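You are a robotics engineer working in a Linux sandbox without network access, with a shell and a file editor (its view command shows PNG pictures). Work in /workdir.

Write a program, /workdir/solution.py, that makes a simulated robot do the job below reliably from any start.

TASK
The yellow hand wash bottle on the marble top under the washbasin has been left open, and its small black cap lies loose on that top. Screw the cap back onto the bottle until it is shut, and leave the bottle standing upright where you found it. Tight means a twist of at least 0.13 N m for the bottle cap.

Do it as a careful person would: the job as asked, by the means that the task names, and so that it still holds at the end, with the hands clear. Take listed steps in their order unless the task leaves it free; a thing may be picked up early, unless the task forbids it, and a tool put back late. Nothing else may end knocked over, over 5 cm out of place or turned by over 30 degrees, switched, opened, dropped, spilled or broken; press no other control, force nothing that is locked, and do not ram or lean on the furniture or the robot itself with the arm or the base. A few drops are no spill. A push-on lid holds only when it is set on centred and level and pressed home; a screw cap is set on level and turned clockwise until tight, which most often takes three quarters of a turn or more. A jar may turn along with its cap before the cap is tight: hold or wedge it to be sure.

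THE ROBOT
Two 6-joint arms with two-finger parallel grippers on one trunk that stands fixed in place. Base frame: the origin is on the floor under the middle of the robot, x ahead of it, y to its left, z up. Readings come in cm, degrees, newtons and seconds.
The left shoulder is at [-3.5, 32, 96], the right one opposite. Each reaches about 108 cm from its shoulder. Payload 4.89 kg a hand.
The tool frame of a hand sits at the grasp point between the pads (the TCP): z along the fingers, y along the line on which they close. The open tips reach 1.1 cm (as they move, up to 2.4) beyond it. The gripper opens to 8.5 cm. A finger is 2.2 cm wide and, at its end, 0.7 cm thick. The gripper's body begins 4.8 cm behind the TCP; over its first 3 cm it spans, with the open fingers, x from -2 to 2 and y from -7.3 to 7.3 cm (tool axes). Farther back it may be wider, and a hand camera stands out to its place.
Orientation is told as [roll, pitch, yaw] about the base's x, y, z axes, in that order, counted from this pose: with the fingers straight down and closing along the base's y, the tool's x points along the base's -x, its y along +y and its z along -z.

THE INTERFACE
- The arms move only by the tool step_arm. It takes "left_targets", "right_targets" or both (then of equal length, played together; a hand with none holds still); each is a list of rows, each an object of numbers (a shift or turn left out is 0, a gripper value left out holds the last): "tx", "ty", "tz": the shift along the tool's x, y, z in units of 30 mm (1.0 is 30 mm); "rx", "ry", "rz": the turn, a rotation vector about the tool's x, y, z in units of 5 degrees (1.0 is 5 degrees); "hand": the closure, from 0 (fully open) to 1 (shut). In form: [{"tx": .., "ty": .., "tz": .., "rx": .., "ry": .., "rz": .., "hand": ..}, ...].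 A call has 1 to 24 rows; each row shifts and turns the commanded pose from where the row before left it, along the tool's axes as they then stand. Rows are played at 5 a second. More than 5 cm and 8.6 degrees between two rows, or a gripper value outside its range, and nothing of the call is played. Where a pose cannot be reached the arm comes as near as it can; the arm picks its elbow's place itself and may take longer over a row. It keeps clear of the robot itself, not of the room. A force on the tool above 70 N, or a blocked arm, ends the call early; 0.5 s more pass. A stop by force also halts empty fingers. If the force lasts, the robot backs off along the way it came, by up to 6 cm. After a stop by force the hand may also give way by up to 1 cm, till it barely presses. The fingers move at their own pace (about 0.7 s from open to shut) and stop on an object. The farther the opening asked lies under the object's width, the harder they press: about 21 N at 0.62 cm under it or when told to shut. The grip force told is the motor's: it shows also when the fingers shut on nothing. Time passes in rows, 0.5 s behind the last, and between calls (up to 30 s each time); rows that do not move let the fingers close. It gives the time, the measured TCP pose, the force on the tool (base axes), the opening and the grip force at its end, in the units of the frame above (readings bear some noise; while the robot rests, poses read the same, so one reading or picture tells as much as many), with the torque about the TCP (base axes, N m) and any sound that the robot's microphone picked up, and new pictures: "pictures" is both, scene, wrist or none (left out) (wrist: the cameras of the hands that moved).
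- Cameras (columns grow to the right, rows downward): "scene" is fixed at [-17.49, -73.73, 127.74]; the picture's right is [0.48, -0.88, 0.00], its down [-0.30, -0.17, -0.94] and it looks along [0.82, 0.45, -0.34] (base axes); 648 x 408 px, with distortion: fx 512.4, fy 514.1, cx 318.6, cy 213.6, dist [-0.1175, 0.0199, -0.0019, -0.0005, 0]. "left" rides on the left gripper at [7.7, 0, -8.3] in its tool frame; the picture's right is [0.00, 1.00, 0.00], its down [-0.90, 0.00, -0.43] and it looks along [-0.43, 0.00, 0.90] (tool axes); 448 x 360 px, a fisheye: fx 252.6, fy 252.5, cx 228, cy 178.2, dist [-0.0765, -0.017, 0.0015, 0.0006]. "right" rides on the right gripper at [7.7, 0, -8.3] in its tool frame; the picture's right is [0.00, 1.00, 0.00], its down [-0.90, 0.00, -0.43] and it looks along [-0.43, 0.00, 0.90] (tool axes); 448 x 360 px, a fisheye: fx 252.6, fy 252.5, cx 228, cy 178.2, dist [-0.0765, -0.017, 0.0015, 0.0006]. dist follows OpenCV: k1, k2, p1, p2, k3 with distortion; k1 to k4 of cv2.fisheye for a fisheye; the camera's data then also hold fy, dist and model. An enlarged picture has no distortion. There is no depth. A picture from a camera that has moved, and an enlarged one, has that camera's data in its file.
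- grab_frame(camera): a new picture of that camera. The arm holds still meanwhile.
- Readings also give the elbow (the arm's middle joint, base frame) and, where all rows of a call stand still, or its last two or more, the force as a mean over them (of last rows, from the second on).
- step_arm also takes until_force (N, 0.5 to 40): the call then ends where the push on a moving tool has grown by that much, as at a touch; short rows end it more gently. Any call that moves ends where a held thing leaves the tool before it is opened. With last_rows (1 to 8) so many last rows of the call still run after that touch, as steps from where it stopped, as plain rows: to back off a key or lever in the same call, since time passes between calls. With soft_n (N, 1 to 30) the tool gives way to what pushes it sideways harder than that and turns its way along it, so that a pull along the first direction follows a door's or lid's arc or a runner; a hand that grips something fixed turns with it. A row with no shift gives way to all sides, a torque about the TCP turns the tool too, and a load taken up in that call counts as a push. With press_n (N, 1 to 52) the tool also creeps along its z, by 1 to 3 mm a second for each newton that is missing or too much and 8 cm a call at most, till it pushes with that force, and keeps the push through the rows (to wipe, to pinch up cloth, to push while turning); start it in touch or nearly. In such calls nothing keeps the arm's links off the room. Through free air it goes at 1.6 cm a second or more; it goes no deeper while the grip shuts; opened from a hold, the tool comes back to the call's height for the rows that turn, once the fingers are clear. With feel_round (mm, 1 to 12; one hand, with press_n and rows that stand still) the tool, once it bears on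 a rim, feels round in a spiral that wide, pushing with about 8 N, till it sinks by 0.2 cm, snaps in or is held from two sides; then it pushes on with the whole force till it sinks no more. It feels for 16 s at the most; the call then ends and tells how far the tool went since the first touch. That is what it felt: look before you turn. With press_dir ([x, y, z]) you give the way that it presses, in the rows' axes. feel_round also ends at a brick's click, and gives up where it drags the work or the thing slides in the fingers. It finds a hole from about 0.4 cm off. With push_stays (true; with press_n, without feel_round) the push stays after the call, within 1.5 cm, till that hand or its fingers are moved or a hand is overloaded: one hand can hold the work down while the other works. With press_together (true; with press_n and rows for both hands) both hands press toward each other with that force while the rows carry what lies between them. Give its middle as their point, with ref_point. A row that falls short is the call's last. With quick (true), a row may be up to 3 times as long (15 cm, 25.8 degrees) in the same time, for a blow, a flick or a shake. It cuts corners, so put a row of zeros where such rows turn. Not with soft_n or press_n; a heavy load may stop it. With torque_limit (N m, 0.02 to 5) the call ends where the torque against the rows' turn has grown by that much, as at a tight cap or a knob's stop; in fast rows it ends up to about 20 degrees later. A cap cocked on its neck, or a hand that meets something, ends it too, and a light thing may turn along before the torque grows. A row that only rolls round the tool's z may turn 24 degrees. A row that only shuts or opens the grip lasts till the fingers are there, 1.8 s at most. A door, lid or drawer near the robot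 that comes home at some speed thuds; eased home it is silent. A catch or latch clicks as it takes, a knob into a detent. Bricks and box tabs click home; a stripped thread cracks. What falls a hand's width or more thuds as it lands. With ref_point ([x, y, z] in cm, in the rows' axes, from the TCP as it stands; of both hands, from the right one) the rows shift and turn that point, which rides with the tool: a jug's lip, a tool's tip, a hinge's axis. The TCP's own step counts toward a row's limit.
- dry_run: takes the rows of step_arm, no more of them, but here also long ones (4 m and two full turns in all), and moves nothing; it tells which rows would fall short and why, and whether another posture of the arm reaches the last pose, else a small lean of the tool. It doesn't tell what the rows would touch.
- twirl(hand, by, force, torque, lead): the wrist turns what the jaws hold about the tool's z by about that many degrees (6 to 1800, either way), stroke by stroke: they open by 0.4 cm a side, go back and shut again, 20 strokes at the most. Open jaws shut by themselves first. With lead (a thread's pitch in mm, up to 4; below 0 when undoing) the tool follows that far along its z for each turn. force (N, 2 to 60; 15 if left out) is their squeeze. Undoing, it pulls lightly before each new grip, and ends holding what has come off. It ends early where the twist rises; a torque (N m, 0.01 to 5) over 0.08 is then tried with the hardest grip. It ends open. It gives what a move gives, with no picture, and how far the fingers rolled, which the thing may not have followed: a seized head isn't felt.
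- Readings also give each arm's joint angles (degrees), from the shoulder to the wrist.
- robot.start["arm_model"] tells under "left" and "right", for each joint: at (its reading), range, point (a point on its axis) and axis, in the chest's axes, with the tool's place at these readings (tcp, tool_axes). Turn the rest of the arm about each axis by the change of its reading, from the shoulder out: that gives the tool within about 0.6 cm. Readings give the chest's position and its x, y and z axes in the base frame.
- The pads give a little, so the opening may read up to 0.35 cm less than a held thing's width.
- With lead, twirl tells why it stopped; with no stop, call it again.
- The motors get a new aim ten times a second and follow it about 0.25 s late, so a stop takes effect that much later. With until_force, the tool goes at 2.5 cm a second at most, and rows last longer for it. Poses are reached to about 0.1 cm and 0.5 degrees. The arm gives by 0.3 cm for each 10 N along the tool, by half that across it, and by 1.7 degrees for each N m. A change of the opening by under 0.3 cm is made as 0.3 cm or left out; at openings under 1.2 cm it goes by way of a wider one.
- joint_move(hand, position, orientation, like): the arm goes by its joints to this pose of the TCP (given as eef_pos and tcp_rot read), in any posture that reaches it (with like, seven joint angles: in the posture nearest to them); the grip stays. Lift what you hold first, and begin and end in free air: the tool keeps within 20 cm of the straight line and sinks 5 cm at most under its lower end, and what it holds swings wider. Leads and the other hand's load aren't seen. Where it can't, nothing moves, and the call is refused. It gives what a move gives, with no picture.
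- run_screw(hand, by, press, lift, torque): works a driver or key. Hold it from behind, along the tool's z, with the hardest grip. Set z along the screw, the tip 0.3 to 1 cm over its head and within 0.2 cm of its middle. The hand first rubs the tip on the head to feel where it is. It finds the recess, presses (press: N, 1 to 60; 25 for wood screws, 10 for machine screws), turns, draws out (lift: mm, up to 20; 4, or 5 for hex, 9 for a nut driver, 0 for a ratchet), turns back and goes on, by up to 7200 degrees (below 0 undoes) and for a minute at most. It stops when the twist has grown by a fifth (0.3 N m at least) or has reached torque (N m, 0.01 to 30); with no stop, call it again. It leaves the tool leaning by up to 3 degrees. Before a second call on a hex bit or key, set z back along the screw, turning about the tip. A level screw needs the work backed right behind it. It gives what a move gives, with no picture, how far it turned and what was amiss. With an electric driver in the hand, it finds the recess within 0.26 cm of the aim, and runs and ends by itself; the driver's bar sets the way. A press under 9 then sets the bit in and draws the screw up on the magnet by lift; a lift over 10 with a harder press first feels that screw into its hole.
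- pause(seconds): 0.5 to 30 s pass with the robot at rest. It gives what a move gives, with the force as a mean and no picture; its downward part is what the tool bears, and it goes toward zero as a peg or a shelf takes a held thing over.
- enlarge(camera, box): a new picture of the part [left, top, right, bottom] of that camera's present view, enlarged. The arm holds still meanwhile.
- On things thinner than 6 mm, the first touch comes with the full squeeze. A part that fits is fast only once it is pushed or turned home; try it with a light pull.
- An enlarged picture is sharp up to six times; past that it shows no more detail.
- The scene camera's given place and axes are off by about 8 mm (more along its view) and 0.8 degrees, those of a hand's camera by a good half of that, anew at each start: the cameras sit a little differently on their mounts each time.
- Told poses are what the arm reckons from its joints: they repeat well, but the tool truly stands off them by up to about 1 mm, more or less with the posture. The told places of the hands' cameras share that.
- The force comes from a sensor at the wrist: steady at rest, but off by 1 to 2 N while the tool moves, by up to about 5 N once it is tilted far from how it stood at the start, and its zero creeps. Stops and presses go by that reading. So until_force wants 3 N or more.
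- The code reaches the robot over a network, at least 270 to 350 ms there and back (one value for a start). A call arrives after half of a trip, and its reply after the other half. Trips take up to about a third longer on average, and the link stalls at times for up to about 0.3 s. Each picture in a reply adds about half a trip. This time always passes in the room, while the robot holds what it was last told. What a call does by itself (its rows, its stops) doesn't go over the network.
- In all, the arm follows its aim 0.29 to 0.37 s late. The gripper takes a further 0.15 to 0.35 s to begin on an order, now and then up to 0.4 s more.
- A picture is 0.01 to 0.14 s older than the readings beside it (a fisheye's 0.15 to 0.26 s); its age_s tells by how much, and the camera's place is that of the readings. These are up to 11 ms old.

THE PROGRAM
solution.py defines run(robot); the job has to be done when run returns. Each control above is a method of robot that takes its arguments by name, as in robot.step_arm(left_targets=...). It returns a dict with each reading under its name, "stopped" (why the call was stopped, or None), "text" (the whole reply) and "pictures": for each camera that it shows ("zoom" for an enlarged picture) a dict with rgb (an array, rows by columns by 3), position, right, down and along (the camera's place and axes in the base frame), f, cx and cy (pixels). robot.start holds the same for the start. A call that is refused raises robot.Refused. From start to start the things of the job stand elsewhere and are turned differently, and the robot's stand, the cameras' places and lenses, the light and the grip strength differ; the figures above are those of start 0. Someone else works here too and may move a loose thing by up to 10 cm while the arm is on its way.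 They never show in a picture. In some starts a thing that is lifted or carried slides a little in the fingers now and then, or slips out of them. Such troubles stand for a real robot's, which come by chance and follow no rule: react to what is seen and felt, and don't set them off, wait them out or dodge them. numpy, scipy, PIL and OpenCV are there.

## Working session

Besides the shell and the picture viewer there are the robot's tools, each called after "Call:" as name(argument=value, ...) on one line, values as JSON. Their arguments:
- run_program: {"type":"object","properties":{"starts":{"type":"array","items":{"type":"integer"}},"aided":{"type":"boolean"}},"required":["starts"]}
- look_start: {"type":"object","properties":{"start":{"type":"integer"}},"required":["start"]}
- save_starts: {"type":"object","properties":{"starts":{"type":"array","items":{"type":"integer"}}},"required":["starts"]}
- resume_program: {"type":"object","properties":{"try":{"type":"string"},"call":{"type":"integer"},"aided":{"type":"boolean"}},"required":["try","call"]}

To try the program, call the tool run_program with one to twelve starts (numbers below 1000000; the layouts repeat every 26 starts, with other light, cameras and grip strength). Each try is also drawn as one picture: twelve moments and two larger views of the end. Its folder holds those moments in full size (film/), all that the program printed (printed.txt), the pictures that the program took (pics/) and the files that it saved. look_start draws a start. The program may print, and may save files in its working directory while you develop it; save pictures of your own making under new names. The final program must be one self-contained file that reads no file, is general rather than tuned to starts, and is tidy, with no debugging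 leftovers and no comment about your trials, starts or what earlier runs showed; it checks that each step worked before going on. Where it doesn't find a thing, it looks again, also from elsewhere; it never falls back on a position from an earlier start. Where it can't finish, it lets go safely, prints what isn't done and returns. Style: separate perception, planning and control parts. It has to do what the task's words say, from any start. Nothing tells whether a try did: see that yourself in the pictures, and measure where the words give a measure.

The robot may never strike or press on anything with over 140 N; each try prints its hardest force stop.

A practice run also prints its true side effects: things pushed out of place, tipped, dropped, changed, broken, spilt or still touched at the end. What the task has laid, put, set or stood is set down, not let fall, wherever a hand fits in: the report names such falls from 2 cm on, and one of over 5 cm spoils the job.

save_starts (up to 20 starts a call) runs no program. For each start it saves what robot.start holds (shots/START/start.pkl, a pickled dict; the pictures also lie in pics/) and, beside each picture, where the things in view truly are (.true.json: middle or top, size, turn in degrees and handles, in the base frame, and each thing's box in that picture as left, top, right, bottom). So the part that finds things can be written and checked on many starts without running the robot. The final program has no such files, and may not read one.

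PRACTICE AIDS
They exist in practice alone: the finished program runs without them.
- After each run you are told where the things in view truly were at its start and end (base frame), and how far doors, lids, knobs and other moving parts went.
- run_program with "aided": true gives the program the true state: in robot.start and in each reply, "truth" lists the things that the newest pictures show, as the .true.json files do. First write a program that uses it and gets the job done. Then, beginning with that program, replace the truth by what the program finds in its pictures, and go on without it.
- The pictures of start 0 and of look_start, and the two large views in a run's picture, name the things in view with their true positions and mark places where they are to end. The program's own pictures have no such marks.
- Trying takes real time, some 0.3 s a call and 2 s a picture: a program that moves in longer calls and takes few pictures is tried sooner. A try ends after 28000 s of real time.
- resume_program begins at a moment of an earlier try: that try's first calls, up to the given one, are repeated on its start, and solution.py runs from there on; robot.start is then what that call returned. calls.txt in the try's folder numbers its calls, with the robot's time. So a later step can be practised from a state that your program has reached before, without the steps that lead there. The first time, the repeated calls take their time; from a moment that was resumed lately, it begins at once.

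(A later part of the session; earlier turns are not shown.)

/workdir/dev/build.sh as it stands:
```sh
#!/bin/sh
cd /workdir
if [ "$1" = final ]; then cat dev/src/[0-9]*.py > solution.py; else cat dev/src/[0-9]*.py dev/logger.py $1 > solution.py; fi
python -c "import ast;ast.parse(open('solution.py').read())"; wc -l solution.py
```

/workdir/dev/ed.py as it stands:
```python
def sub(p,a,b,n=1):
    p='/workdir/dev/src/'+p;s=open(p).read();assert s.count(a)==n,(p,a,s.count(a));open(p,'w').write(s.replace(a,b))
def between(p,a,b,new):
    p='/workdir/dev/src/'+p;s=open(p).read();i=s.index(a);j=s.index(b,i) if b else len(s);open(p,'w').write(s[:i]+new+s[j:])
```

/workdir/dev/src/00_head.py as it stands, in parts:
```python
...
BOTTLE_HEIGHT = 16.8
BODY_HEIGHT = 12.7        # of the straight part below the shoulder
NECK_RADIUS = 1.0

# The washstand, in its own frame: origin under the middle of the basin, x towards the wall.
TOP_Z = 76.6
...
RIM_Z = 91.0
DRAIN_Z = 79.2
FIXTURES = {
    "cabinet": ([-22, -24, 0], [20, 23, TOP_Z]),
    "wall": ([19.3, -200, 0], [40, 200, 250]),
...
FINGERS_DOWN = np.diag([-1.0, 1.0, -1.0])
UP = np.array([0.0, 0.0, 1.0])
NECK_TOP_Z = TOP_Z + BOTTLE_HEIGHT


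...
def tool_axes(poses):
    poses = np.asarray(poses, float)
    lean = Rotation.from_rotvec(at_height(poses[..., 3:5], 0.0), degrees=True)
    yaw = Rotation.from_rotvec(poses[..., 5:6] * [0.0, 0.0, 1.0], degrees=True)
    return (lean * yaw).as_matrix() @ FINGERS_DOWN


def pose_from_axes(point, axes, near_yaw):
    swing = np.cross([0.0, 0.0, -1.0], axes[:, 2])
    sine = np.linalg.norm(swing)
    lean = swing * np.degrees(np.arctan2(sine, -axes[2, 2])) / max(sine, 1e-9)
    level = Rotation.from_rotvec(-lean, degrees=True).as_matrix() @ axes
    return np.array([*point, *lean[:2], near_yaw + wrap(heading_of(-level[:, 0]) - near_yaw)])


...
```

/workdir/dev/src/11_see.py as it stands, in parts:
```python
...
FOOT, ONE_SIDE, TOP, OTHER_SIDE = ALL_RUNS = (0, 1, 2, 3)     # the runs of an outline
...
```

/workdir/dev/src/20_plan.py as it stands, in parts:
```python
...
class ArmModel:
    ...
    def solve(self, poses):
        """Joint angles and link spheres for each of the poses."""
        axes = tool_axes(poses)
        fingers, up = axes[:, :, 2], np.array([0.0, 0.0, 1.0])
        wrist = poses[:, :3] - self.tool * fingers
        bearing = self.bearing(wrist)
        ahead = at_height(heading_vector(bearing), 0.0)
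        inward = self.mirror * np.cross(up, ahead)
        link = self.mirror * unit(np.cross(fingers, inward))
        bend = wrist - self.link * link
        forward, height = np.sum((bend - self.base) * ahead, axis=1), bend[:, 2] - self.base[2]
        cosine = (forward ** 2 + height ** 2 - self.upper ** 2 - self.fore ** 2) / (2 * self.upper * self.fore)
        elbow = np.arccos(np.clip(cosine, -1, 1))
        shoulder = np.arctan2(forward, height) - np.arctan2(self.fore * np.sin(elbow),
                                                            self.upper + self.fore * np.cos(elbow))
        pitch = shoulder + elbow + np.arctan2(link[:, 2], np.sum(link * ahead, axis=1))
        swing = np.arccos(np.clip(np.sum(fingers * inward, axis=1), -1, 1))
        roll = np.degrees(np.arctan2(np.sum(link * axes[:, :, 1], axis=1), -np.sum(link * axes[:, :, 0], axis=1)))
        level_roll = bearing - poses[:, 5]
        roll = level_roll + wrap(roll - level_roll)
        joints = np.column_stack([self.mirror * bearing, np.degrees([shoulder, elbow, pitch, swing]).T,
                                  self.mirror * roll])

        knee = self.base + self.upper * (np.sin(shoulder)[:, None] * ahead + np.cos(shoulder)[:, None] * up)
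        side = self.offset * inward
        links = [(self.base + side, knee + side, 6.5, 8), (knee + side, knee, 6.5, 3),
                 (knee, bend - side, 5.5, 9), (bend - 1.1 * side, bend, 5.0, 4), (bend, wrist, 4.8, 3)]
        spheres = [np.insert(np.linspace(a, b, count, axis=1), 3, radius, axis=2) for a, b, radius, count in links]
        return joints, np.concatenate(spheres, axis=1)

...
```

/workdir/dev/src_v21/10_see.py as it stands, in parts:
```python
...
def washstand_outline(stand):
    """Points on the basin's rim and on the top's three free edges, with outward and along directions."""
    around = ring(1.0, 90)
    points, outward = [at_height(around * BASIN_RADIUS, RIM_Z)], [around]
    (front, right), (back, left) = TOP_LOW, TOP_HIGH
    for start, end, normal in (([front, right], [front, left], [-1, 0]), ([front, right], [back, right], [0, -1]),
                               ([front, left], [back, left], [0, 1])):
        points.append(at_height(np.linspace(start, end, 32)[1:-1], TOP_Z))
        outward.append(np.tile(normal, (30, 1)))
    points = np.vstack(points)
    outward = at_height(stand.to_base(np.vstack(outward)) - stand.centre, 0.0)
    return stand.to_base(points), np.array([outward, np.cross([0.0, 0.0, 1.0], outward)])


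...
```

```bash
cd /workdir; timeout 570 python dev/sim.py 300 340 "YAWS=[45]" | cut -c1-330
```

```text
ok  300 yaw 45 c [60. -5.] b [  4.2 -20.8] cap [-15.6 -19.3] left gap (0.7, 'travel<set_cap_on<fetch_and_set_cap') share 0.88 off 0.1 n 85 t 6 
ok  301 yaw 45 c [ 60. -10.] b [ 15.4 -18.7] cap [-15.6 -19.3] left gap (0.7, 'travel<set_cap_on<fetch_and_set_cap') share 0.88 off 0.2 n 83 t 4 
ok  302 yaw 45 c [60.  0.] b [ -4.1 -19.9] cap [-15.6 -19.3] left gap (0.8, 'travel<set_cap_on<fetch_and_set_cap') share 0.88 off 0.0 n 49 t 3 
ok  303 yaw 45 c [65. 10.] b [ -3.7 -21.4] cap [-15.6 -19.3] left gap (0.7, 'travel<set_cap_on<fetch_and_set_cap') share 0.83 off 0.1 n 69 t 4 
ok  304 yaw 45 c [65.  0.] b [ 13.9 -19. ] cap [-15.6 -19.3] left gap (0.7, 'travel<set_cap_on<fetch_and_set_cap') share 0.88 off 0.2 n 92 t 6 
ok  305 yaw 45 c [ 55. -15.] b [  8.4 -19.3] cap [-15.6 -19.3] left gap (0.7, 'travel<set_cap_on<fetch_and_set_cap') share 0.88 off 0.1 n 83 t 7 
ok  306 yaw 45 c [ 65. -15.] b [ -1.3 -20.5] cap [-15.6 -19.3] left gap (0.7, 'travel<set_cap_on<fetch_and_set_cap') share 0.85 off 0.1 n 70 t 3 
ok  307 yaw 45 c [65. 10.] b [ -3.1 -20.7] cap [-15.6 -19.3] left gap (0.7, 'travel<set_cap_on<fetch_and_set_cap') share 0.85 off 0.1 n 69 t 4 
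ok  308 yaw 45 c [65.  5.] b [  9.2 -18.6] cap [-15.6 -19.3] left gap (0.7, 'travel<set_cap_on<fetch_and_set_cap') share 0.88 off 0.2 n 92 t 6 
ok  309 yaw 45 c [ 70. -15.] b [ -3.7 -21.1] cap [-15.6 -19.3] left gap (0.7, 'travel<set_cap_on<fetch_and_set_cap') share 0.88 off 0.1 n 68 t 3 
ok  310 yaw 45 c [70. -5.] b [ 15. -21.] cap [-15.6 -19.3] left gap (0.7, 'travel<set_cap_on<fetch_and_set_cap') share 0.88 off 0.3 n 94 t 5 
ok  311 yaw 45 c [60. 10.] b [ -6.9 -20.3] cap [-15.6 -19.3] left gap (0.7, 'travel<sight_cap<calibrate') share 0.88 off 0.0 n 47 t 4 
ok  312 yaw 45 c [ 50. -15.] b [  5.1 -19.9] cap [-15.6 -19.3] left gap (0.8, 'travel<set_cap_on<fetch_and_set_cap') share 0.58 off 0.2 n 80 t 7 
ok  313 yaw 45 c [65. -5.] b [  6.6 -19.4] cap [-15.6 -19.3] left gap (0.7, 'travel<set_cap_on<fetch_and_set_cap') share 0.88 off 0.1 n 88 t 6 
ok  314 yaw 45 c [65.  0.] b [ -5.7 -19.8] cap [-15.6 -19.3] left gap (0.8, 'travel<set_cap_on<fetch_and_set_cap') share 0.88 off 0.0 n 47 t 3 
ok  315 yaw 45 c [60.  5.] b [ 13.5 -19.4] cap [-15.6 -19.3] left gap (0.7, 'travel<set_cap_on<fetch_and_set_cap') share 0.88 off 0.1 n 90 t 6 
ok  316 yaw 45 c [70. -5.] b [ 15.9 -21. ] cap [-15.6 -19.3] left gap (0.7, 'travel<set_cap_on<fetch_and_set_cap') share 0.88 off 0.1 n 97 t 6 
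ok  317 yaw 45 c [65.  5.] b [ -5.2 -19.4] cap [-15.6 -19.3] left gap (0.8, 'travel<set_cap_on<fetch_and_set_cap') share 0.88 off 0.4 n 66 t 4 
ok  318 yaw 45 c [ 50. -10.] b [ 10.9 -17.6] cap [-15.6 -19.3] left gap (0.8, 'travel<set_cap_on<fetch_and_set_cap') share 0.88 off 0.1 n 83 t 9 
ok  319 yaw 45 c [ 70. -10.] b [ 13.  -19.6] cap [-15.6 -19.3] left gap (0.7, 'travel<set_cap_on<fetch_and_set_cap') share 0.88 off 0.1 n 94 t 5 
ok  320 yaw 45 c [70. 10.] b [ 16.  -21.4] cap [-15.6 -19.3] left gap (0.7, 'travel<set_cap_on<fetch_and_set_cap') share 0.88 off 0.2 n 97 t 6 
ok  321 yaw 45 c [55.  0.] b [ 14.2 -18.4] cap [-15.6 -19.3] left gap (0.7, 'travel<set_cap_on<fetch_and_set_cap') share 0.88 off 0.2 n 82 t 5 
ok  322 yaw 45 c [ 55. -15.] b [ -6.1 -19. ] cap [-15.6 -19.3] left gap (0.8, 'travel<set_cap_on<fetch_and_set_cap') share 0.88 off 0.0 n 50 t 3 
hm  323 yaw 45 c [55. 10.] b [ -6.  -20.8] cap [-15.6 -19.3] left gap (0.4, 'shift_cap<_shift<right_cap') share 0.00 off 0.0 n 63 t 6 ['Setback: no way was found to bring cap and bottle together.', 'The bottle is shut and stands at its place.']
ok  324 yaw 45 c [45. -5.] b [ -4.3 -19.4] cap [-15.6 -19.3] left gap (0.8, 'travel<set_cap_on<fetch_and_set_cap') share 0.88 off 0.0 n 51 t 6 
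ok  325 yaw 45 c [65.  0.] b [ -4.  -20.9] cap [-15.6 -19.3] left gap (0.6, 'screw_home<tighten<close_bottle') share 0.83 off 0.0 n 48 t 3 
ok  326 yaw 45 c [55. -5.] b [  5.4 -19.2] cap [-15.6 -19.3] left gap (0.7, 'travel<set_cap_on<fetch_and_set_cap') share 0.83 off 0.6 n 79 t 5 
ok  327 yaw 45 c [ 60. -15.] b [ 10.7 -20.9] cap [-15.6 -19.3] left gap (0.7, 'travel<set_cap_on<fetch_and_set_cap') share 0.88 off 0.4 n 83 t 5 
ok  328 yaw 45 c [70.  5.] b [ 11.8 -17.3] cap [-15.6 -19.3] left gap (0.7, 'travel<set_cap_on<fetch_and_set_cap') share 0.88 off 0.2 n 94 t 5 
ok  329 yaw 45 c [ 65. -10.] b [ -2.2 -20.3] cap [-15.6 -19.3] left gap (0.7, 'travel<set_cap_on<fetch_and_set_cap') share 0.83 off 0.2 n 69 t 3 
ok  330 yaw 45 c [60. 10.] b [ 14.5 -16.1] cap [-15.6 -19.3] left gap (0.7, 'travel<set_cap_on<fetch_and_set_cap') share 0.88 off 0.2 n 89 t 7 
ok  331 yaw 45 c [50.  0.] b [ -5.2 -21.3] cap [-15.6 -19.3] left gap (0.7, 'travel<set_cap_on<fetch_and_set_cap') share 0.85 off 0.0 n 48 t 6 
ok  332 yaw 45 c [ 55. -15.] b [ 10.5 -19.6] cap [-15.6 -19.3] left gap (0.8, 'travel<set_cap_on<fetch_and_set_cap') share 0.88 off 0.2 n 84 t 7 
BAD 333 yaw 45 c [50. 10.] b [ 12.2 -17.9] cap [-15.6 -19.3] left gap (5.3, 'travel<park<clear_hands') share 1.00 off 0.0 n 8 t 2 ['Setback: no way was found to bring cap and bottle together.', 'Setback: the cap lies where it cannot be brought to the bottle.', 'Not done: the cap is not on the bottle.']
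ok  334 yaw 45 c [60. -5.] b [  1.3 -21.2] cap [-15.6 -19.3] left gap (0.7, 'travel<set_cap_on<fetch_and_set_cap') share 0.85 off 0.1 n 72 t 4 
ok  335 yaw 45 c [ 60. -10.] b [ -7.7 -19.8] cap [-15.6 -19.3] left gap (0.8, 'travel<set_cap_on<fetch_and_set_cap') share 0.88 off 0.0 n 47 t 3 
ok  336 yaw 45 c [65.  0.] b [ -8.  -19.6] cap [-15.6 -19.3] left gap (0.7, 'travel<sight_cap<calibrate') share 0.88 off 0.0 n 46 t 4 
ok  337 yaw 45 c [70. 10.] b [ 13.5 -21. ] cap [-15.6 -19.3] left gap (0.7, 'travel<set_cap_on<fetch_and_set_cap') share 0.88 off 0.2 n 93 t 6 
ok  338 yaw 45 c [60.  5.] b [ 15.3 -18.4] cap [-15.6 -19.3] left gap (0.7, 'travel<set_cap_on<fetch_and_set_cap') share 0.88 off 0.3 n 92 t 7 
ok  339 yaw 45 c [ 50. -10.] b [  8.4 -19.9] cap [-15.6 -19.3] left gap (0.8, 'travel<set_cap_on<fetch_and_set_cap') share 0.88 off 0.0 n 81 t 10 
```

```bash
cd /workdir; sh dev/build.sh final; awk 'length>120{print FILENAME": "FNR": "length}' solution.py; python -m pyflakes solution.py 2>&1 | head; python -m pycodestyle --max-line-length=120 solution.py 2>&1 | head; python - <<'EOF'
import ast,re
src=open('/workdir/solution.py').read(); t=ast.parse(src)
names=set()
for n in ast.walk(t):
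    if isinstance(n,(ast.FunctionDef,ast.ClassDef)): names.add(n.name)
for n in t.body:
    if isinstance(n,ast.Assign):
        for x in n.targets:
            for y in ast.walk(x):
                if isinstance(y,ast.Name): names.add(y.id)
for n in sorted(names):
    c=len(re.findall(r'\b'+n+r'\b',src))
    if c<2: print('unused',n)
for n in ast.walk(t):
    if isinstance(n,ast.FunctionDef):
        used={y.id for y in ast.walk(n) if isinstance(y,ast.Name) and isinstance(y.ctx,ast.Load)}
        for a in n.args.args:
            if a.arg not in used and a.arg!='self': print('unused arg',n.name,a.arg)
        for y in ast.walk(n):
            if isinstance(y,ast.Name) and isinstance(y.ctx,ast.Store) and y.id not in used and y.id!='_': print('unused var',n.name,y.id)
L=src.split('\n')
for i,l in enumerate(L):
    if re.match(r'(def|class|@|# ==|# --)',l) and i>2 and not L[i-1].startswith(('@','#')) and not (L[i-1]=='' and L[i-2]==''): print('blank',i+1,l)
    if l=='' and L[i-1]=='' and L[i-2]=='': print('3blank',i+1)
EOF
grep -n "def feel\|stopped = self.play" solution.py; grep -n "#" solution.py | grep -v "====\|-----" | cut -c1-150
```

```text
1791 solution.py
python3.13: No module named pyflakes
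python3.13: No module named pycodestyle
unused ALL_RUNS
unused NECK_RADIUS
unused ONE_SIDE
unused OTHER_SIDE
unused run
blank 20 # ======================================================================================
blank 75 def unit(v):
blank 187 class View:
blank 323 def washstand_outline(stand):
blank 1145 class Hand:
1220:    def feel(self, goal, force=4.0, speed=0.8):
1223:        stopped = self.play(subdivide([start, goal], speed / 5, 2.0)[1:], until_force=force)
21:# Sizes of things
26:CAP_DROP = 0.83           # how far the cap sinks over the neck before its thread bears
29:LIQUID_RADIUS = 2.3       # inside the clear wall
31:BODY_HEIGHT = 12.7        # of the straight part below the shoulder
34:# The washstand, in its own frame: origin under the middle of the basin, x towards the wall.
53:# The robot.
57:CAP_BELOW_TCP = 2.6       # its foot, when the cap is held as it should be
72:# Geometry
184:# Perception
402:FOOT, ONE_SIDE, TOP, OTHER_SIDE = ALL_RUNS = (0, 1, 2, 3)     # the runs of an outline
404:MOUNT_PLAY = 0.4                      # how far (cm, and degrees) a camera may sit off on its mount
414:    feature: callable                 # of the colour; greater on the thing than round it
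415:    contrast: float                   # by this much at least
416:    rough_match: float                # the likeness from which it counts as found: from afar,
417:    sharp_match: float                # and from close by
418:    spire: tuple = (0.0, 0.0)         # radius and height of a slimmer part that stands on it
653:# Planning
656:PINCH_OPENING = 3.8                   # round the cap or the neck
657:HOLD_OPENING = 6.4                    # round the bottle's body
658:CAP_GRIP_Z = TOP_Z + CAP_BELOW_TCP    # TCP heights: holding the cap as it lies on the top,
659:CAP_LOOK_Z = TOP_Z + 4.6              # looking at it from close by,
660:NECK_LOOK_Z = NECK_TOP_Z + 3.7        # and hovering over the neck
662:SAFE_TOPPLE = (31.0, 16.0, 1.0)       # how far off upright, its side or its lid the cap may be let go
663:STAYING_GAP = 0.6                     # the least gap for the arms: to work where the bottle stands,
664:CHOSEN_GAP = 1.0                      # and at a place that it is carried to
666:WRIST_SPHERES = 4                     # the last of a hand's spheres
667:UPPER_ARM, FOREARM_END, WRIST_LINKS = slice(0, 8), slice(15, 20), slice(20, None)     # among an arm's spheres
725:        self.ranges[2, 0] = 18.0          # neither a stretched elbow
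726:        self.ranges[4] = 20.0, 155.0      # nor a straight wrist
1142:# Control
1279:# The job
1282:TIGHT_TORQUE = 0.17                   # accepted as tight, with room for the sensor's error
1284:FIRST_TURN = 180.0                    # from here on the thread carries the bottle
1285:LEAST_TURN = 240.0                    # a cap that is tight sooner sits cocked on its thread
```

```bash
cd /workdir; python - <<'EOF'
exec(open('/workdir/dev/ed.py').read())
sub('00_head.py','NECK_RADIUS = 1.0\n','')
sub('00_head.py','''BODY_HEIGHT = 12.7        # of the straight part below the shoulder
''','''BODY_HEIGHT = 12.7        # of the straight part below the shoulder
''')
sub('00_head.py','''UP = np.array([0.0, 0.0, 1.0])
NECK_TOP_Z = TOP_Z + BOTTLE_HEIGHT
''','''UP = np.array([0.0, 0.0, 1.0])
''')
sub('00_head.py','''DRAIN_Z = 79.2
''','''DRAIN_Z = 79.2
NECK_TOP_Z = TOP_Z + BOTTLE_HEIGHT
''')
sub('00_head.py','poses[..., 5:6] * [0.0, 0.0, 1.0]','poses[..., 5:6] * UP')
sub('00_head.py','np.cross([0.0, 0.0, -1.0], axes[:, 2])','np.cross(-UP, axes[:, 2])')
sub('10_see.py','np.cross([0.0, 0.0, 1.0], outward)','np.cross(UP, outward)')
sub('11_see.py','FOOT, ONE_SIDE, TOP, OTHER_SIDE = ALL_RUNS = (0, 1, 2, 3)     # the runs of an outline\n','FOOT, TOP = 0, 2                      # among the four runs of an outline; the sides lie between them\n')
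sub('20_plan.py','''        fingers, up = axes[:, :, 2], np.array([0.0, 0.0, 1.0])
''','''        fingers = axes[:, :, 2]
''')
sub('20_plan.py','np.cross(up, ahead)','np.cross(UP, ahead)')
sub('20_plan.py','np.cos(shoulder)[:, None] * up)','np.cos(shoulder)[:, None] * UP)')
EOF
for f in dev/src/*.py; do echo "== $f"; head -2 $f | cut -c1-60; echo ...; tail -3 $f | cut -c1-60; done; grep -n "ALL_RUNS" dev/*.py | head -3
```

```text
== dev/src/00_head.py
"""Screw the loose black cap back onto the yellow hand wash 

...
        return inside & (np.linalg.norm(own, axis=-1) > BASI


== dev/src/10_see.py
# ==========================================================
# Perception
...
    return stand if merit > 2.2 else None


== dev/src/11_see.py
# ---------------------------------------- bottle and cap

...
    return places[score.argmax(), 0] if score.max() > 0.6 el


== dev/src/20_plan.py
# ==========================================================
# Planning
...
        return self.clearance(arm, poses, opening)


== dev/src/21_plan.py
def best_of(candidates, least):
    """The candidate of the highest merit among the (gap, co
...
    return None if steep is None else (steep, look([6.0, 11.


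== dev/src/30_control.py
# ==========================================================
# Control
...
        return View(picture, self.pose).mounted(self.mount)


== dev/src/40_job.py
# ==========================================================
# The job
...

def run(robot):
    Job(robot).do()
```

```bash
cd /workdir; sh dev/build.sh; cp -r dev/src dev/src_v28
```

```text
1857 solution.py
```

Call:
run_program(starts=[110,111,112,113,114,115,116,117,130,136,137,143], aided=true)

```text
start 110: the program ran to its end; ended at 275 s after 137 calls; force stops 0; side effects: none; picture: runs/028_start110/film.png
truly, at the start (base frame, cm): hand wash bottle middle [45.8, -52.7, 85.0], turned -120.0 degrees; bottle cap middle [38.9, -45.9, 77.3], turned -45.0 degrees
truly, at the end (base frame, cm): hand wash bottle middle [45.6, -52.8, 85.0], turned -122.0 degrees; bottle cap middle [45.6, -52.8, 93.0], turned -57.0 degrees; tap lever middle [80.1, -48.5, 107.1], turned to 0.0 degrees (shut 0.0, open 48.0); temperature knob middle [80.8, -49.2, 112.2], turned to 0.0 degrees (shut -45.0, open 45.0)
truly, parts that move: tap lever turns from 0 (shut) to 48 (open) degrees: 0 at the start, 0 to 0 on the way, 0 at the end; temperature knob turns from -45 (shut) to 45 (open) degrees: 0 at the start, 0 to 0 on the way, 0 at the end; vanity drawer slides from 0 (shut) to 300 (open) mm: 0 at the start, 0 to 0 on the way, 0 at the end
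      TRUTH 1 2.6 tle [45.8, -52.7, 85.0] -120.0 0
      TRUTH 1 2.6 cap [38.9, -45.9, 77.3] -45.0 0
  2 plan_work right [ -5.  -18.9] [ -5.  -18.9]
  7 glance ['cap', 'bottle'] [ 46.308 -52.894] [ 39.371 -46.298]
  17 fit_mount cap [ 38.76 -45.93] mount [ 0.14  0.52  0.25 -0.14  0.16 -0.08] 0.004
  32 fit_mount cap [ 38.78 -45.93] mount [ 0.04  0.5   0.29 -0.2   0.32 -0.  ] 0.016
  44 measure_bottle [ 45.635 -52.65 ] [ 45.8 -52.7]
  56 measure_held_cap [ 0.08 -0.05  2.66] z -15.34
  61 measure_held_cap [ 0.03 -0.06  2.67] z 1.04
  66 measure_held_cap [ 0.04 -0.06  2.69] z -0.04
  74 measure_held_cap [ 0.05 -0.07  2.68] z -0.88
      INHAND 85 155.4 tle [0.09 0.08 9.99 0.  ] ['haul', 'tighten']
      STOP 104 the twist at the wrist rose to the torque asked for
  110 final_twist 0.23 turned 367 grips 29.5 29.5
The bottle is shut and stands at its place.
calls 138 time 274.5

start 111: the program ran to its end; ended at 351 s after 169 calls; force stops 0; side effects: none; picture: runs/028_start111/film.png
truly, at the start (base frame, cm): hand wash bottle middle [66.6, -69.4, 85.0], turned 99.0 degrees; bottle cap middle [46.0, -45.9, 77.3], turned -45.0 degrees
truly, at the end (base frame, cm): hand wash bottle middle [66.7, -69.5, 85.0], turned 88.0 degrees; bottle cap middle [66.7, -69.5, 93.0], turned -45.0 degrees; tap lever middle [87.2, -48.5, 107.1], turned to 0.0 degrees (shut 0.0, open 48.0); temperature knob middle [87.9, -49.2, 112.2], turned to 0.0 degrees (shut -45.0, open 45.0)
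truly, parts that move: vanity drawer slides from 0 (shut) to 300 (open) mm: 0 at the start, 0 to 0 on the way, 0 at the end; tap lever turns from 0 (shut) to 48 (open) degrees: 0 at the start, 0 to 0 on the way, 0 at the end; temperature knob turns from -45 (shut) to 45 (open) degrees: 0 at the start, 0 to 0 on the way, 0 at the end
      TRUTH 1 3.0 tle [66.6, -69.4, 85.0] 99.0 0
      TRUTH 1 3.0 cap [46.0, -45.9, 77.3] -45.0 0
  2 plan_work right [ 16.2 -20.8] [  3.  -20.9]
  7 glance ['cap', 'bottle'] [ 67.108 -70.142] [ 46.3   -46.499]
  17 fit_mount cap [ 46.11 -45.93] mount [-0.29  0.33  0.18 -0.34  0.03  0.01] 0.009
  40 plan_work right [  4.4 -21. ] [  4.4 -21. ]
  52 fit_mount cap [ 46.09 -45.94] mount [-0.36  0.3   0.18 -0.16  0.18 -0.87] 0.024
  64 measure_bottle [ 58.849 -60.944] [ 58.7 -61. ]
  76 measure_held_cap [0.   0.05 2.5 ] z -15.31
  82 measure_held_cap [-0.03  0.05  2.52] z 1.12
  94 measure_held_cap [-0.01  0.03  2.5 ] z -0.00
  101 measure_held_cap [-0.02  0.04  2.5 ] z -0.84
      INHAND 110 212.7 tle [ 0.07  0.08 10.02  0.  ] ['haul', 'tighten']
      STOP 131 the twist at the wrist rose to the torque asked for
  137 final_twist 0.23 turned 341 grips 21.9 21.5
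The bottle is shut and stands at its place.
calls 170 time 351.2

start 112: the program ran to its end; ended at 238 s after 101 calls; force stops 0; side effects: none; picture: runs/028_start112/film.png
truly, at the start (base frame, cm): hand wash bottle middle [79.1, -1.3, 85.0], turned 36.0 degrees; tap lever middle [96.0, 27.3, 107.1], turned to 0.0 degrees (shut 0.0, open 48.0); temperature knob middle [97.0, 27.3, 112.2], turned to 0.0 degrees (shut -45.0, open 45.0)
truly, at the end (base frame, cm): hand wash bottle middle [79.1, -1.5, 85.0], turned 30.0 degrees; bar of soap middle [63.0, -62.0, 79.0], turned -90.0 degrees; soap dish middle [63.0, -62.0, 77.8], turned -90.0 degrees
truly, parts that move: tap lever turns from 0 (shut) to 48 (open) degrees: 0 at the start, 0 to 0 on the way, 0 at the end; temperature knob turns from -45 (shut) to 45 (open) degrees: 0 at the start, 0 to 0 on the way, 0 at the end; vanity drawer slides from 0 (shut) to 300 (open) mm: 0 at the start, 0 to 0 on the way, 0 at the end
      TRUTH 1 3.1 tle [79.1, -1.3, 85.0] 36.0 0
  2 plan_work left [ -1.3 -20.8] [ -1.3 -20.8]
      TRUTH 5 13.8 cap [65.0, 0.0, 77.3] 0.0 0
  17 fit_mount cap [65.11  0.05] mount [ 0.08 -0.24  0.24  0.18  0.12  0.07] 0.008
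  32 fit_mount cap [65.1   0.05] mount [ 0.09 -0.16  0.29  0.19  0.06  0.63] 0.02
  46 measure_bottle [79.195 -1.271] [79.1 -1.3]
  58 measure_held_cap [0.09 0.06 2.7 ] z -15.25
      INHAND 59 122.7 cap [ 0.19 -0.02  1.63  0.  ] ['travel', 'set_cap_on']
  64 measure_held_cap [0.07 0.05 2.44] z 1.37
  70 measure_held_cap [0.12 0.03 2.43] z -0.85
      STOP 85 the twist at the wrist rose to the torque asked for
  91 final_twist 0.25 turned 338 grips 38.8 38.5
The bottle is shut and stands at its place.
calls 102 time 237.9

start 113: the program ran to its end; ended at 326 s after 140 calls; force stops 0; side effects: none; picture: runs/028_start113/film.png
truly, at the start (base frame, cm): hand wash bottle middle [78.7, -1.5, 85.0], turned -64.0 degrees; tap lever middle [86.0, 27.3, 107.1], turned to 0.0 degrees (shut 0.0, open 48.0); temperature knob middle [87.0, 27.3, 112.2], turned to 0.0 degrees (shut -45.0, open 45.0); bottle cap middle [55.0, 0.0, 77.3], turned 0.0 degrees
truly, at the end (base frame, cm): hand wash bottle middle [78.5, -1.4, 85.0], turned -64.0 degrees; bar of soap middle [53.0, -62.0, 79.0], turned -90.0 degrees; soap dish middle [53.0, -62.0, 77.8], turned -90.0 degrees; tap lever middle [86.0, 27.3, 107.1], turned to 0.0 degrees (shut 0.0, open 48.0); basin plug middle [66.0, -58.0, 78.1], turned 0.0 degrees
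truly, parts that move: tap lever turns from 0 (shut) to 48 (open) degrees: 0 at the start, 0 to 0 on the way, 0 at the end; temperature knob turns from -45 (shut) to 45 (open) degrees: 0 at the start, 0 to 0 on the way, 0 at the end; soap pump slides from 0 (shut) to 13 (open) mm: -0 at the start, -0 to -0 on the way, -0 at the end; vanity drawer slides from 0 (shut) to 300 (open) mm: 0 at the start, 0 to 0 on the way, 0 at the end
      TRUTH 1 3.1 tle [78.7, -1.5, 85.0] -64.0 0
      TRUTH 1 3.1 cap [55.0, 0.0, 77.3] 0.0 0
  2 plan_work left [  8.4 -20.3] [ -0.7 -20.9]
  7 glance ['bottle', 'cap'] [78.212 -1.733] [54.528 -0.256]
  17 fit_mount cap [54.95 -0.06] mount [-0.1  -0.42  0.16  0.09 -0.23  0.02] 0.009
      TRUTH 37 87.4 tle [69.8, -1.5, 85.0] -64.0 0
  41 plan_work left [ -0.4 -20.8] [ -0.4 -20.8]
  53 fit_mount cap [54.95 -0.06] mount [-0.14 -0.33  0.04  0.29 -0.08 -0.  ] 0.011
  67 measure_bottle [69.796 -1.526] [69.8 -1.5]
  79 measure_held_cap [-0.02 -0.03  2.54] z -15.26
  85 measure_held_cap [ 0.01 -0.03  2.54] z 1.18
  89 measure_held_cap [-0.01 -0.02  2.54] z -0.84
      STOP 107 the twist at the wrist rose to the torque asked for
  113 final_twist 0.24 turned 342 grips 25.6 25.3
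The bottle is shut and stands at its place.
calls 141 time 325.9

start 114: the program ran to its end; ended at 357 s after 161 calls; force stops 0; side effects: none; picture: runs/028_start114/film.png
truly, at the start (base frame, cm): hand wash bottle middle [85.0, 1.1, 85.0], turned -54.0 degrees; tap lever middle [91.0, 27.3, 107.1], turned to 0.0 degrees (shut 0.0, open 48.0); temperature knob middle [92.0, 27.3, 112.2], turned to 0.0 degrees (shut -45.0, open 45.0); bottle cap middle [60.0, 0.0, 77.3], turned 0.0 degrees
truly, at the end (base frame, cm): hand wash bottle middle [84.7, 1.2, 85.0], turned -60.0 degrees; bar of soap middle [58.0, -62.0, 79.0], turned -90.0 degrees; soap dish middle [58.0, -62.0, 77.8], turned -90.0 degrees
truly, parts that move: tap lever turns from 0 (shut) to 48 (open) degrees: 0 at the start, 0 to 0 on the way, 0 at the end; temperature knob turns from -45 (shut) to 45 (open) degrees: 0 at the start, 0 to 0 on the way, 0 at the end
      TRUTH 1 3.2 tle [85.0, 1.1, 85.0] -54.0 0
      TRUTH 1 3.2 cap [60.0, 0.0, 77.3] 0.0 0
  2 plan_work left [ 12.5 -18.5] [ -0.  -20.9]
  7 glance ['bottle', 'cap'] [85.545  1.606] [59.937  0.23 ]
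  17 fit_mount cap [59.94 -0.06] mount [ 0.17  0.09  0.63 -0.08  0.14 -0.05] 0.005
  40 plan_work left [  1.8 -20.9] [  1.8 -20.9]
  52 fit_mount cap [59.94 -0.05] mount [ 0.08  0.09  0.67 -0.04  0.29 -0.14] 0.012
  66 measure_bottle [76.968 -1.519] [77.  -1.5]
  78 measure_held_cap [-0.07 -0.04  2.63] z -15.29
  84 measure_held_cap [-0.03 -0.04  2.64] z 1.12
  93 measure_held_cap [-0.06 -0.04  2.61] z 0.01
  104 measure_held_cap [-0.03 -0.06  2.62] z 0.02
  114 measure_held_cap [-0.05 -0.03  2.59] z -0.81
      STOP 129 the twist at the wrist rose to the torque asked for
  135 final_twist 0.22 turned 341 grips 28.0 28.2
The bottle is shut and stands at its place.
calls 162 time 356.5

start 115: the program ran to its end; ended at 245 s after 111 calls; force stops 0; side effects: none; picture: runs/028_start115/film.png
truly, at the start (base frame, cm): hand wash bottle middle [68.0, 5.6, 85.0], turned -127.0 degrees; tap lever middle [91.0, 32.3, 107.1], turned to 0.0 degrees (shut 0.0, open 48.0); temperature knob middle [92.0, 32.3, 112.2], turned to 0.0 degrees (shut -45.0, open 45.0); bottle cap middle [60.0, 5.0, 77.3], turned 0.0 degrees
truly, at the end (base frame, cm): hand wash bottle middle [68.0, 5.4, 85.0], turned -128.0 degrees; bar of soap middle [58.0, -57.0, 79.0], turned -90.0 degrees; soap dish middle [58.0, -57.0, 77.8], turned -90.0 degrees; basin plug middle [71.0, -53.0, 78.1], turned 0.0 degrees
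truly, parts that move: tap lever turns from 0 (shut) to 48 (open) degrees: 0 at the start, 0 to 0 on the way, 0 at the end; temperature knob turns from -45 (shut) to 45 (open) degrees: 0 at the start, 0 to 0 on the way, 0 at the end; vanity drawer slides from 0 (shut) to 300 (open) mm: 0 at the start, 0 to 0 on the way, 0 at the end
      TRUTH 1 2.7 tle [68.0, 5.6, 85.0] -127.0 0
      TRUTH 1 2.7 cap [60.0, 5.0, 77.3] 0.0 0
  2 plan_work None [ -7.28 -18.92] [-14.529 -17.67 ]
Setback: no way was found to bring cap and bottle together.
  6 glance ['cap', 'bottle'] [67.775  4.956] [59.493  4.413]
  14 examine_cap (array([59.563,  5.073]), array([0., 0., 1.])) true [60.   5.  77.3  0. ]
  14 plan_work left [ -7.2 -19.2] [ -7.2 -19.2]
  17 glance ['cap', 'bottle'] [67.904  6.244] [60.103  5.546]
  27 fit_mount cap [60.11  5.04] mount [ 0.48 -0.44 -0.9   0.07  0.28  0.03] 0.009
  41 fit_mount cap [60.11  5.04] mount [ 0.56 -0.4  -1.16  0.15  0.31  0.04] 0.009
  53 measure_bottle [68.072  5.64 ] [68.   5.6]
  65 measure_held_cap [0.   0.05 2.74] z -15.47
  70 measure_held_cap [-0.03  0.03  2.7 ] z 0.99
  82 measure_held_cap [-0.04  0.02  2.73] z -0.97
      TRUTH 83 153.1 tle [67.9, 5.4, 85.0] -127.0 0
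      TRUTH 83 153.1 cap [67.9, 5.4, 93.3] 28.0 0
      TRUTH 96 213.1 cap [68.0, 5.4, 93.0] 33.0 0
      STOP 96 the twist at the wrist rose to the torque asked for
  102 final_twist 0.24 turned 343 grips 34.5 34.5
The bottle is shut and stands at its place.
calls 112 time 245.3

start 116: the program ran to its end; ended at 278 s after 137 calls; force stops 0; side effects: none; picture: runs/028_start116/film.png
truly, at the start (base frame, cm): hand wash bottle middle [70.8, 24.4, 85.0], turned -94.0 degrees; bottle cap middle [55.0, 25.0, 77.3], turned 0.0 degrees
truly, at the end (base frame, cm): hand wash bottle middle [70.7, 24.0, 85.0], turned -102.0 degrees; bar of soap middle [53.0, -37.0, 79.0], turned -90.0 degrees; soap dish middle [53.0, -37.0, 77.8], turned -90.0 degrees; soap pump middle [78.8, -37.0, 91.9], slid to -0.0 (shut 0.0, open 1.3); open tin of marble wax middle [62.5, -42.5, 78.1], turned -90.0 degrees; basin plug middle [66.0, -33.0, 78.1], turned 0.0 degrees; tap lever middle [86.0, 52.3, 107.1], turned to 0.0 degrees (shut 0.0, open 48.0); temperature knob middle [87.0, 52.3, 112.2], turned to 0.0 degrees (shut -45.0, open 45.0); bottle cap middle [70.7, 24.0, 93.0], turned 18.0 degrees; rinsing beaker middle [65.0, -53.0, 81.0], turned 0.0 degrees
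truly, parts that move: soap pump slides from 0 (shut) to 13 (open) mm: -0 at the start, -0 to -0 on the way, -0 at the end; tap lever turns from 0 (shut) to 48 (open) degrees: 0 at the start, 0 to 0 on the way, 0 at the end; temperature knob turns from -45 (shut) to 45 (open) degrees: 0 at the start, 0 to 0 on the way, 0 at the end; vanity drawer slides from 0 (shut) to 300 (open) mm: 0 at the start, 0 to 0 on the way, 0 at the end
      TRUTH 1 3.0 tle [70.8, 24.4, 85.0] -94.0 0
      TRUTH 1 3.0 cap [55.0, 25.0, 77.3] 0.0 0
  2 plan_work left [  0.5 -20.3] [  0.5 -20.3]
  17 fit_mount cap [55.09 24.97] mount [ 0.15  0.    0.26 -0.01  0.03 -0.05] 0.01
  32 fit_mount cap [55.08 24.97] mount [-0.04  0.03  0.24 -0.13  0.4   0.51] 0.019
  44 measure_bottle [70.875 24.375] [70.8 24.4]
  56 measure_held_cap [ 0.05 -0.03  2.5 ] z -15.32
  62 measure_held_cap [ 0.03 -0.03  2.49] z 1.09
  70 measure_held_cap [ 0.04 -0.05  2.46] z -0.82
      INHAND 86 159.9 tle [0.06 0.1  9.96 0.  ] ['haul', 'tighten']
      TRUTH 106 220.7 cap [66.0, 23.6, 93.0] 18.0 0
      STOP 106 the twist at the wrist rose to the torque asked for
  112 final_twist 0.23 turned 348 grips 32.7 32.9
The bottle is shut and stands at its place.
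calls 138 time 277.5

start 117: the program ran to its end; ended at 374 s after 165 calls; force stops 0; side effects: none; picture: runs/028_start117/film.png
truly, at the start (base frame, cm): hand wash bottle middle [66.9, -6.7, 85.0], turned -101.0 degrees; temperature knob middle [67.0, 22.3, 112.2], turned to 0.0 degrees (shut -45.0, open 45.0); tap lever middle [66.0, 22.3, 107.1], turned to 0.0 degrees (shut 0.0, open 48.0); soap pump middle [58.8, -67.0, 91.9], slid to -0.0 (shut 0.0, open 1.3)
truly, at the end (base frame, cm): hand wash bottle middle [66.7, -6.6, 85.0], turned -101.0 degrees; soap pump middle [58.8, -67.0, 91.9], slid to -0.0 (shut 0.0, open 1.3); basin plug middle [46.0, -63.0, 78.1], turned 0.0 degrees; soap dispenser middle [61.0, -67.0, 83.0], turned 0.0 degrees; bar of soap middle [33.0, -67.0, 79.0], turned -90.0 degrees
truly, parts that move: temperature knob turns from -45 (shut) to 45 (open) degrees: 0 at the start, 0 to 0 on the way, 0 at the end; tap lever turns from 0 (shut) to 48 (open) degrees: 0 at the start, 0 to 0 on the way, 0 at the end; soap pump slides from 0 (shut) to 13 (open) mm: -0 at the start, -0 to -0 on the way, -0 at the end; vanity drawer slides from 0 (shut) to 300 (open) mm: 0 at the start, 0 to 0 on the way, 0 at the end
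      TRUTH 1 4.2 tle [66.9, -6.7, 85.0] -101.0 0
      TRUTH 1 4.2 cap [35.0, -5.0, 77.3] 0.0 0
  2 plan_work left [ 16.6 -20.8] [ -3.7 -20.9]
  7 glance ['cap', 'bottle'] [68.455 -6.389] [35.922 -4.758]
  17 fit_mount cap [34.97 -5.  ] mount [ 0.11  0.74  0.56 -0.44  0.01 -0.12] 0.004
  20 plan_work right [ 16.8 -20.9] [  3.  -20.9]
  26 glance ['cap', 'bottle'] [67.631 -5.93 ] [35.101 -4.456]
  35 fit_mount cap [35.11 -4.97] mount [ 0.35  0.01  0.54 -0.19  0.3   0.02] 0.006
  38 plan_work left [ 16.7 -21. ] [ -3.8 -20.9]
  63 plan_work left [ -3.8 -20.8] [ -3.8 -20.8]
  75 fit_mount cap [34.96 -4.99] mount [-0.19  0.79  0.5  -0.43  0.6   0.18] 0.015
  89 measure_bottle [46.686 -6.405] [46.8 -6.4]
  101 measure_held_cap [0.23 0.01 2.5 ] z -15.19
  106 measure_held_cap [0.2  0.07 2.48] z 1.24
  115 measure_held_cap [0.23 0.03 2.51] z -0.78
      STOP 129 the twist at the wrist rose to the torque asked for
  135 final_twist 0.24 turned 347 grips 35.7 35.2
The bottle is shut and stands at its place.
calls 166 time 374.1

start 130: the program ran to its end; ended at 393 s after 183 calls; force stops 0; side effects: none; picture: runs/028_start130/film.png
truly, at the start (base frame, cm): hand wash bottle middle [62.2, -62.4, 85.0], turned -111.0 degrees; bottle cap middle [42.4, -42.4, 77.3], turned -45.0 degrees
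truly, at the end (base frame, cm): hand wash bottle middle [62.4, -62.6, 85.0], turned -110.0 degrees; bottle cap middle [62.4, -62.6, 93.0], turned -39.0 degrees
truly, parts that move: vanity drawer slides from 0 (shut) to 300 (open) mm: 0 at the start, 0 to 0 on the way, 0 at the end
      TRUTH 1 3.2 tle [62.2, -62.4, 85.0] -111.0 0
      TRUTH 1 3.2 cap [42.4, -42.4, 77.3] -45.0 0
  2 plan_work right [ 12.  -18.9] [  3.8 -20.9]
  7 glance ['cap', 'bottle'] [ 61.215 -62.116] [ 41.227 -41.957]
  17 fit_mount cap [ 42.41 -42.38] mount [-0.63 -0.83  0.4   0.32  0.1   0.13] 0.007
      INHAND 30 69.2 tle [4.23 0.01 8.89 0.  ] ['haul', 'carry_bottle']
      TRUTH 34 76.1 tle [59.3, -60.2, 85.0] -108.0 0
Setback: the bottle slid down in the fingers.
  44 examine_cap (array([ 42.54, -42.37]), array([0., 0., 1.])) true [ 42.4 -42.4  77.3   0. ]
      INHAND 53 116.4 tle [ 2.68 -0.08  8.87  0.  ] ['haul', 'carry_bottle']
      INHAND 54 118.0 tle [ 2.87 -0.09  9.06  0.  ] ['haul', 'carry_bottle']
  62 plan_work right [  4.8 -21. ] [  4.8 -21. ]
  74 fit_mount cap [ 42.42 -42.36] mount [-0.51 -0.85  0.48  0.52 -0.21 -0.77] 0.012
  86 measure_bottle [ 55.348 -57.487] [ 55.3 -57.5]
  98 measure_held_cap [0.03 0.07 2.47] z -15.26
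  104 measure_held_cap [-0.01  0.04  2.48] z 1.18
  109 measure_held_cap [-0.    0.05  2.48] z -0.85
      INHAND 127 255.5 tle [ 0.07  0.19 10.02  0.  ] ['haul', 'tighten']
      TRUTH 146 317.4 tle [45.5, -47.5, 85.0] -110.0 0
      TRUTH 146 317.4 cap [45.5, -47.4, 93.0] -39.0 0
      STOP 146 the twist at the wrist rose to the torque asked for
  152 final_twist 0.23 turned 337 grips 38.9 37.8
The bottle is shut and stands at its place.
calls 184 time 393.0

start 136: the program ran to its end; ended at 282 s after 139 calls; force stops 0; side effects: none; picture: runs/028_start136/film.png
truly, at the start (base frame, cm): hand wash bottle middle [45.8, -52.7, 85.0], turned -120.0 degrees; tap lever middle [80.1, -48.5, 107.1], turned to 0.0 degrees (shut 0.0, open 48.0); temperature knob middle [80.8, -49.2, 112.2], turned to 0.0 degrees (shut -45.0, open 45.0); bottle cap middle [38.9, -45.9, 77.3], turned -45.0 degrees
truly, at the end (base frame, cm): hand wash bottle middle [45.3, -52.9, 85.0], turned -121.0 degrees; bottle cap middle [45.3, -52.9, 93.0], turned -56.0 degrees; tap lever middle [80.1, -48.5, 107.1], turned to 0.0 degrees (shut 0.0, open 48.0); temperature knob middle [80.8, -49.2, 112.2], turned to 0.0 degrees (shut -45.0, open 45.0)
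truly, parts that move: tap lever turns from 0 (shut) to 48 (open) degrees: 0 at the start, 0 to 0 on the way, 0 at the end; temperature knob turns from -45 (shut) to 45 (open) degrees: 0 at the start, 0 to 0 on the way, 0 at the end; vanity drawer slides from 0 (shut) to 300 (open) mm: 0 at the start, 0 to 0 on the way, 0 at the end
      TRUTH 1 2.7 tle [45.8, -52.7, 85.0] -120.0 0
      TRUTH 1 2.7 cap [38.9, -45.9, 77.3] -45.0 0
  2 plan_work right [ -5.9 -19.4] [ -5.9 -19.4]
  17 fit_mount cap [ 38.84 -45.87] mount [-0.23  0.04  0.46 -0.08 -0.18 -0.01] 0.008
  32 fit_mount cap [ 38.84 -45.88] mount [-0.61  0.13  0.42  0.07  0.59  0.13] 0.011
  44 measure_bottle [ 45.696 -52.563] [ 45.8 -52.7]
  56 measure_held_cap [ 0.03 -0.02  2.55] z -15.18
  61 measure_held_cap [ 0.05 -0.04  2.56] z 1.15
  73 measure_held_cap [ 0.01 -0.02  2.53] z 0.04
  83 measure_held_cap [ 0.04 -0.03  2.56] z -0.76
      TRUTH 84 151.4 tle [45.5, -52.8, 85.0] -120.0 0
      TRUTH 84 151.4 cap [45.5, -52.8, 93.3] -60.0 0
      INHAND 91 168.0 tle [ 0.14 -0.07 10.03  0.1 ] ['haul', 'tighten']
      TRUTH 97 178.6 tle [40.5, -49.0, 85.0] -123.0 0
      TRUTH 97 178.6 cap [40.5, -49.0, 93.1] 120.0 0
      TRUTH 108 225.8 tle [40.9, -48.9, 85.0] -121.0 0
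      TRUTH 108 225.8 cap [40.8, -48.9, 93.0] -56.0 0
      STOP 108 the twist at the wrist rose to the torque asked for
  114 final_twist 0.23 turned 339 grips 40.0 39.8
The bottle is shut and stands at its place.
calls 140 time 282.0

start 137: the program ran to its end; ended at 355 s after 175 calls; force stops 0; side effects: none; picture: runs/028_start137/film.png
truly, at the start (base frame, cm): hand wash bottle middle [66.6, -69.4, 85.0], turned 99.0 degrees; bottle cap middle [46.0, -45.9, 77.3], turned -45.0 degrees
truly, at the end (base frame, cm): hand wash bottle middle [66.8, -69.6, 85.0], turned 88.0 degrees; bottle cap middle [66.8, -69.6, 93.0], turned -47.0 degrees; tap lever middle [87.2, -48.5, 107.1], turned to 0.0 degrees (shut 0.0, open 48.0); temperature knob middle [87.9, -49.2, 112.2], turned to 0.0 degrees (shut -45.0, open 45.0)
truly, parts that move: tap lever turns from 0 (shut) to 48 (open) degrees: 0 at the start, 0 to 0 on the way, 0 at the end; temperature knob turns from -45 (shut) to 45 (open) degrees: 0 at the start, 0 to 0 on the way, 0 at the end; vanity drawer slides from 0 (shut) to 300 (open) mm: 0 at the start, 0 to 0 on the way, 0 at the end
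      TRUTH 1 2.8 tle [66.6, -69.4, 85.0] 99.0 0
      TRUTH 1 2.8 cap [46.0, -45.9, 77.3] -45.0 0
  6 glance ['bottle', 'cap'] [ 66.879 -69.942] [ 45.82  -45.862]
  6 plan_work right [ 16.7 -21.8] [  3.  -20.9]
  20 fit_mount cap [ 46.01 -45.91] mount [-0.1   0.    0.27  0.04  0.05 -0.05] 0.011
  43 plan_work right [  4.2 -21. ] [  4.2 -21. ]
  55 fit_mount cap [ 46.01 -45.91] mount [-0.25 -0.13  0.27 -0.25  0.33  0.01] 0.013
  67 measure_bottle [ 58.849 -61.033] [ 58.8 -61.1]
  79 measure_held_cap [0.09 0.05 2.57] z -15.30
  85 measure_held_cap [0.05 0.06 2.58] z 1.05
  94 measure_held_cap [0.09 0.05 2.58] z -0.81
      TRUTH 95 183.1 tle [58.8, -61.2, 85.0] 99.0 0
      TRUTH 95 183.1 cap [58.8, -61.2, 93.3] -39.0 0
      INHAND 111 212.0 tle [ 0.08  0.03 10.01  0.  ] ['haul', 'tighten']
      TRUTH 137 282.6 tle [49.1, -51.2, 85.0] 88.0 0
      TRUTH 137 282.6 cap [49.1, -51.1, 93.0] -46.0 0
      STOP 137 the twist at the wrist rose to the torque asked for
  143 final_twist 0.26 turned 341 grips 43.8 43.0
The bottle is shut and stands at its place.
calls 176 time 355.3

start 143: the program ran to its end; ended at 361 s after 168 calls; force stops 0; side effects: none; picture: runs/028_start143/film.png
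truly, at the start (base frame, cm): hand wash bottle middle [66.9, -6.7, 85.0], turned -101.0 degrees; tap lever middle [66.0, 22.3, 107.1], turned to 0.0 degrees (shut 0.0, open 48.0); temperature knob middle [67.0, 22.3, 112.2], turned to 0.0 degrees (shut -45.0, open 45.0); bottle cap middle [35.0, -5.0, 77.3], turned 0.0 degrees
truly, at the end (base frame, cm): hand wash bottle middle [66.7, -6.8, 85.0], turned -113.0 degrees; soap pump middle [58.8, -67.0, 91.9], slid to -0.0 (shut 0.0, open 1.3); basin plug middle [46.0, -63.0, 78.1], turned 0.0 degrees; soap dispenser middle [61.0, -67.0, 83.0], turned 0.0 degrees; bar of soap middle [33.0, -67.0, 79.0], turned -90.0 degrees
truly, parts that move: tap lever turns from 0 (shut) to 48 (open) degrees: 0 at the start, 0 to 0 on the way, 0 at the end; temperature knob turns from -45 (shut) to 45 (open) degrees: 0 at the start, 0 to 0 on the way, 0 at the end; vanity drawer slides from 0 (shut) to 300 (open) mm: 0 at the start, 0 to 0 on the way, 0 at the end; soap pump slides from 0 (shut) to 13 (open) mm: -0 at the start, -0 to -0 on the way, -0 at the end
      TRUTH 1 3.7 tle [66.9, -6.7, 85.0] -101.0 0
      TRUTH 1 3.7 cap [35.0, -5.0, 77.3] 0.0 0
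  2 plan_work right [ 17.1 -20.3] [  3.  -20.9]
  8 glance ['bottle', 'cap'] [67.922 -6.899] [35.09  -5.082]
  17 fit_mount cap [35.15 -4.96] mount [-0.29  0.27  0.75 -0.08 -0.08 -0.06] 0.007
  41 plan_work right [  2.9 -20.7] [  2.9 -20.7]
  53 fit_mount cap [35.14 -4.96] mount [-0.74  0.25  0.88 -0.12  0.72 -0.01] 0.014
  65 measure_bottle [53.181 -6.318] [53.1 -6.3]
  77 measure_held_cap [ 0.08 -0.05  2.5 ] z -15.16
  83 measure_held_cap [ 0.05 -0.06  2.52] z 1.12
  92 measure_held_cap [ 0.07 -0.03  2.53] z 0.04
  99 measure_held_cap [ 0.1  -0.06  2.51] z -0.78
      STOP 129 the twist at the wrist rose to the torque asked for
  135 final_twist 0.24 turned 368 grips 21.8 21.5
The bottle is shut and stands at its place.
calls 169 time 360.7
```

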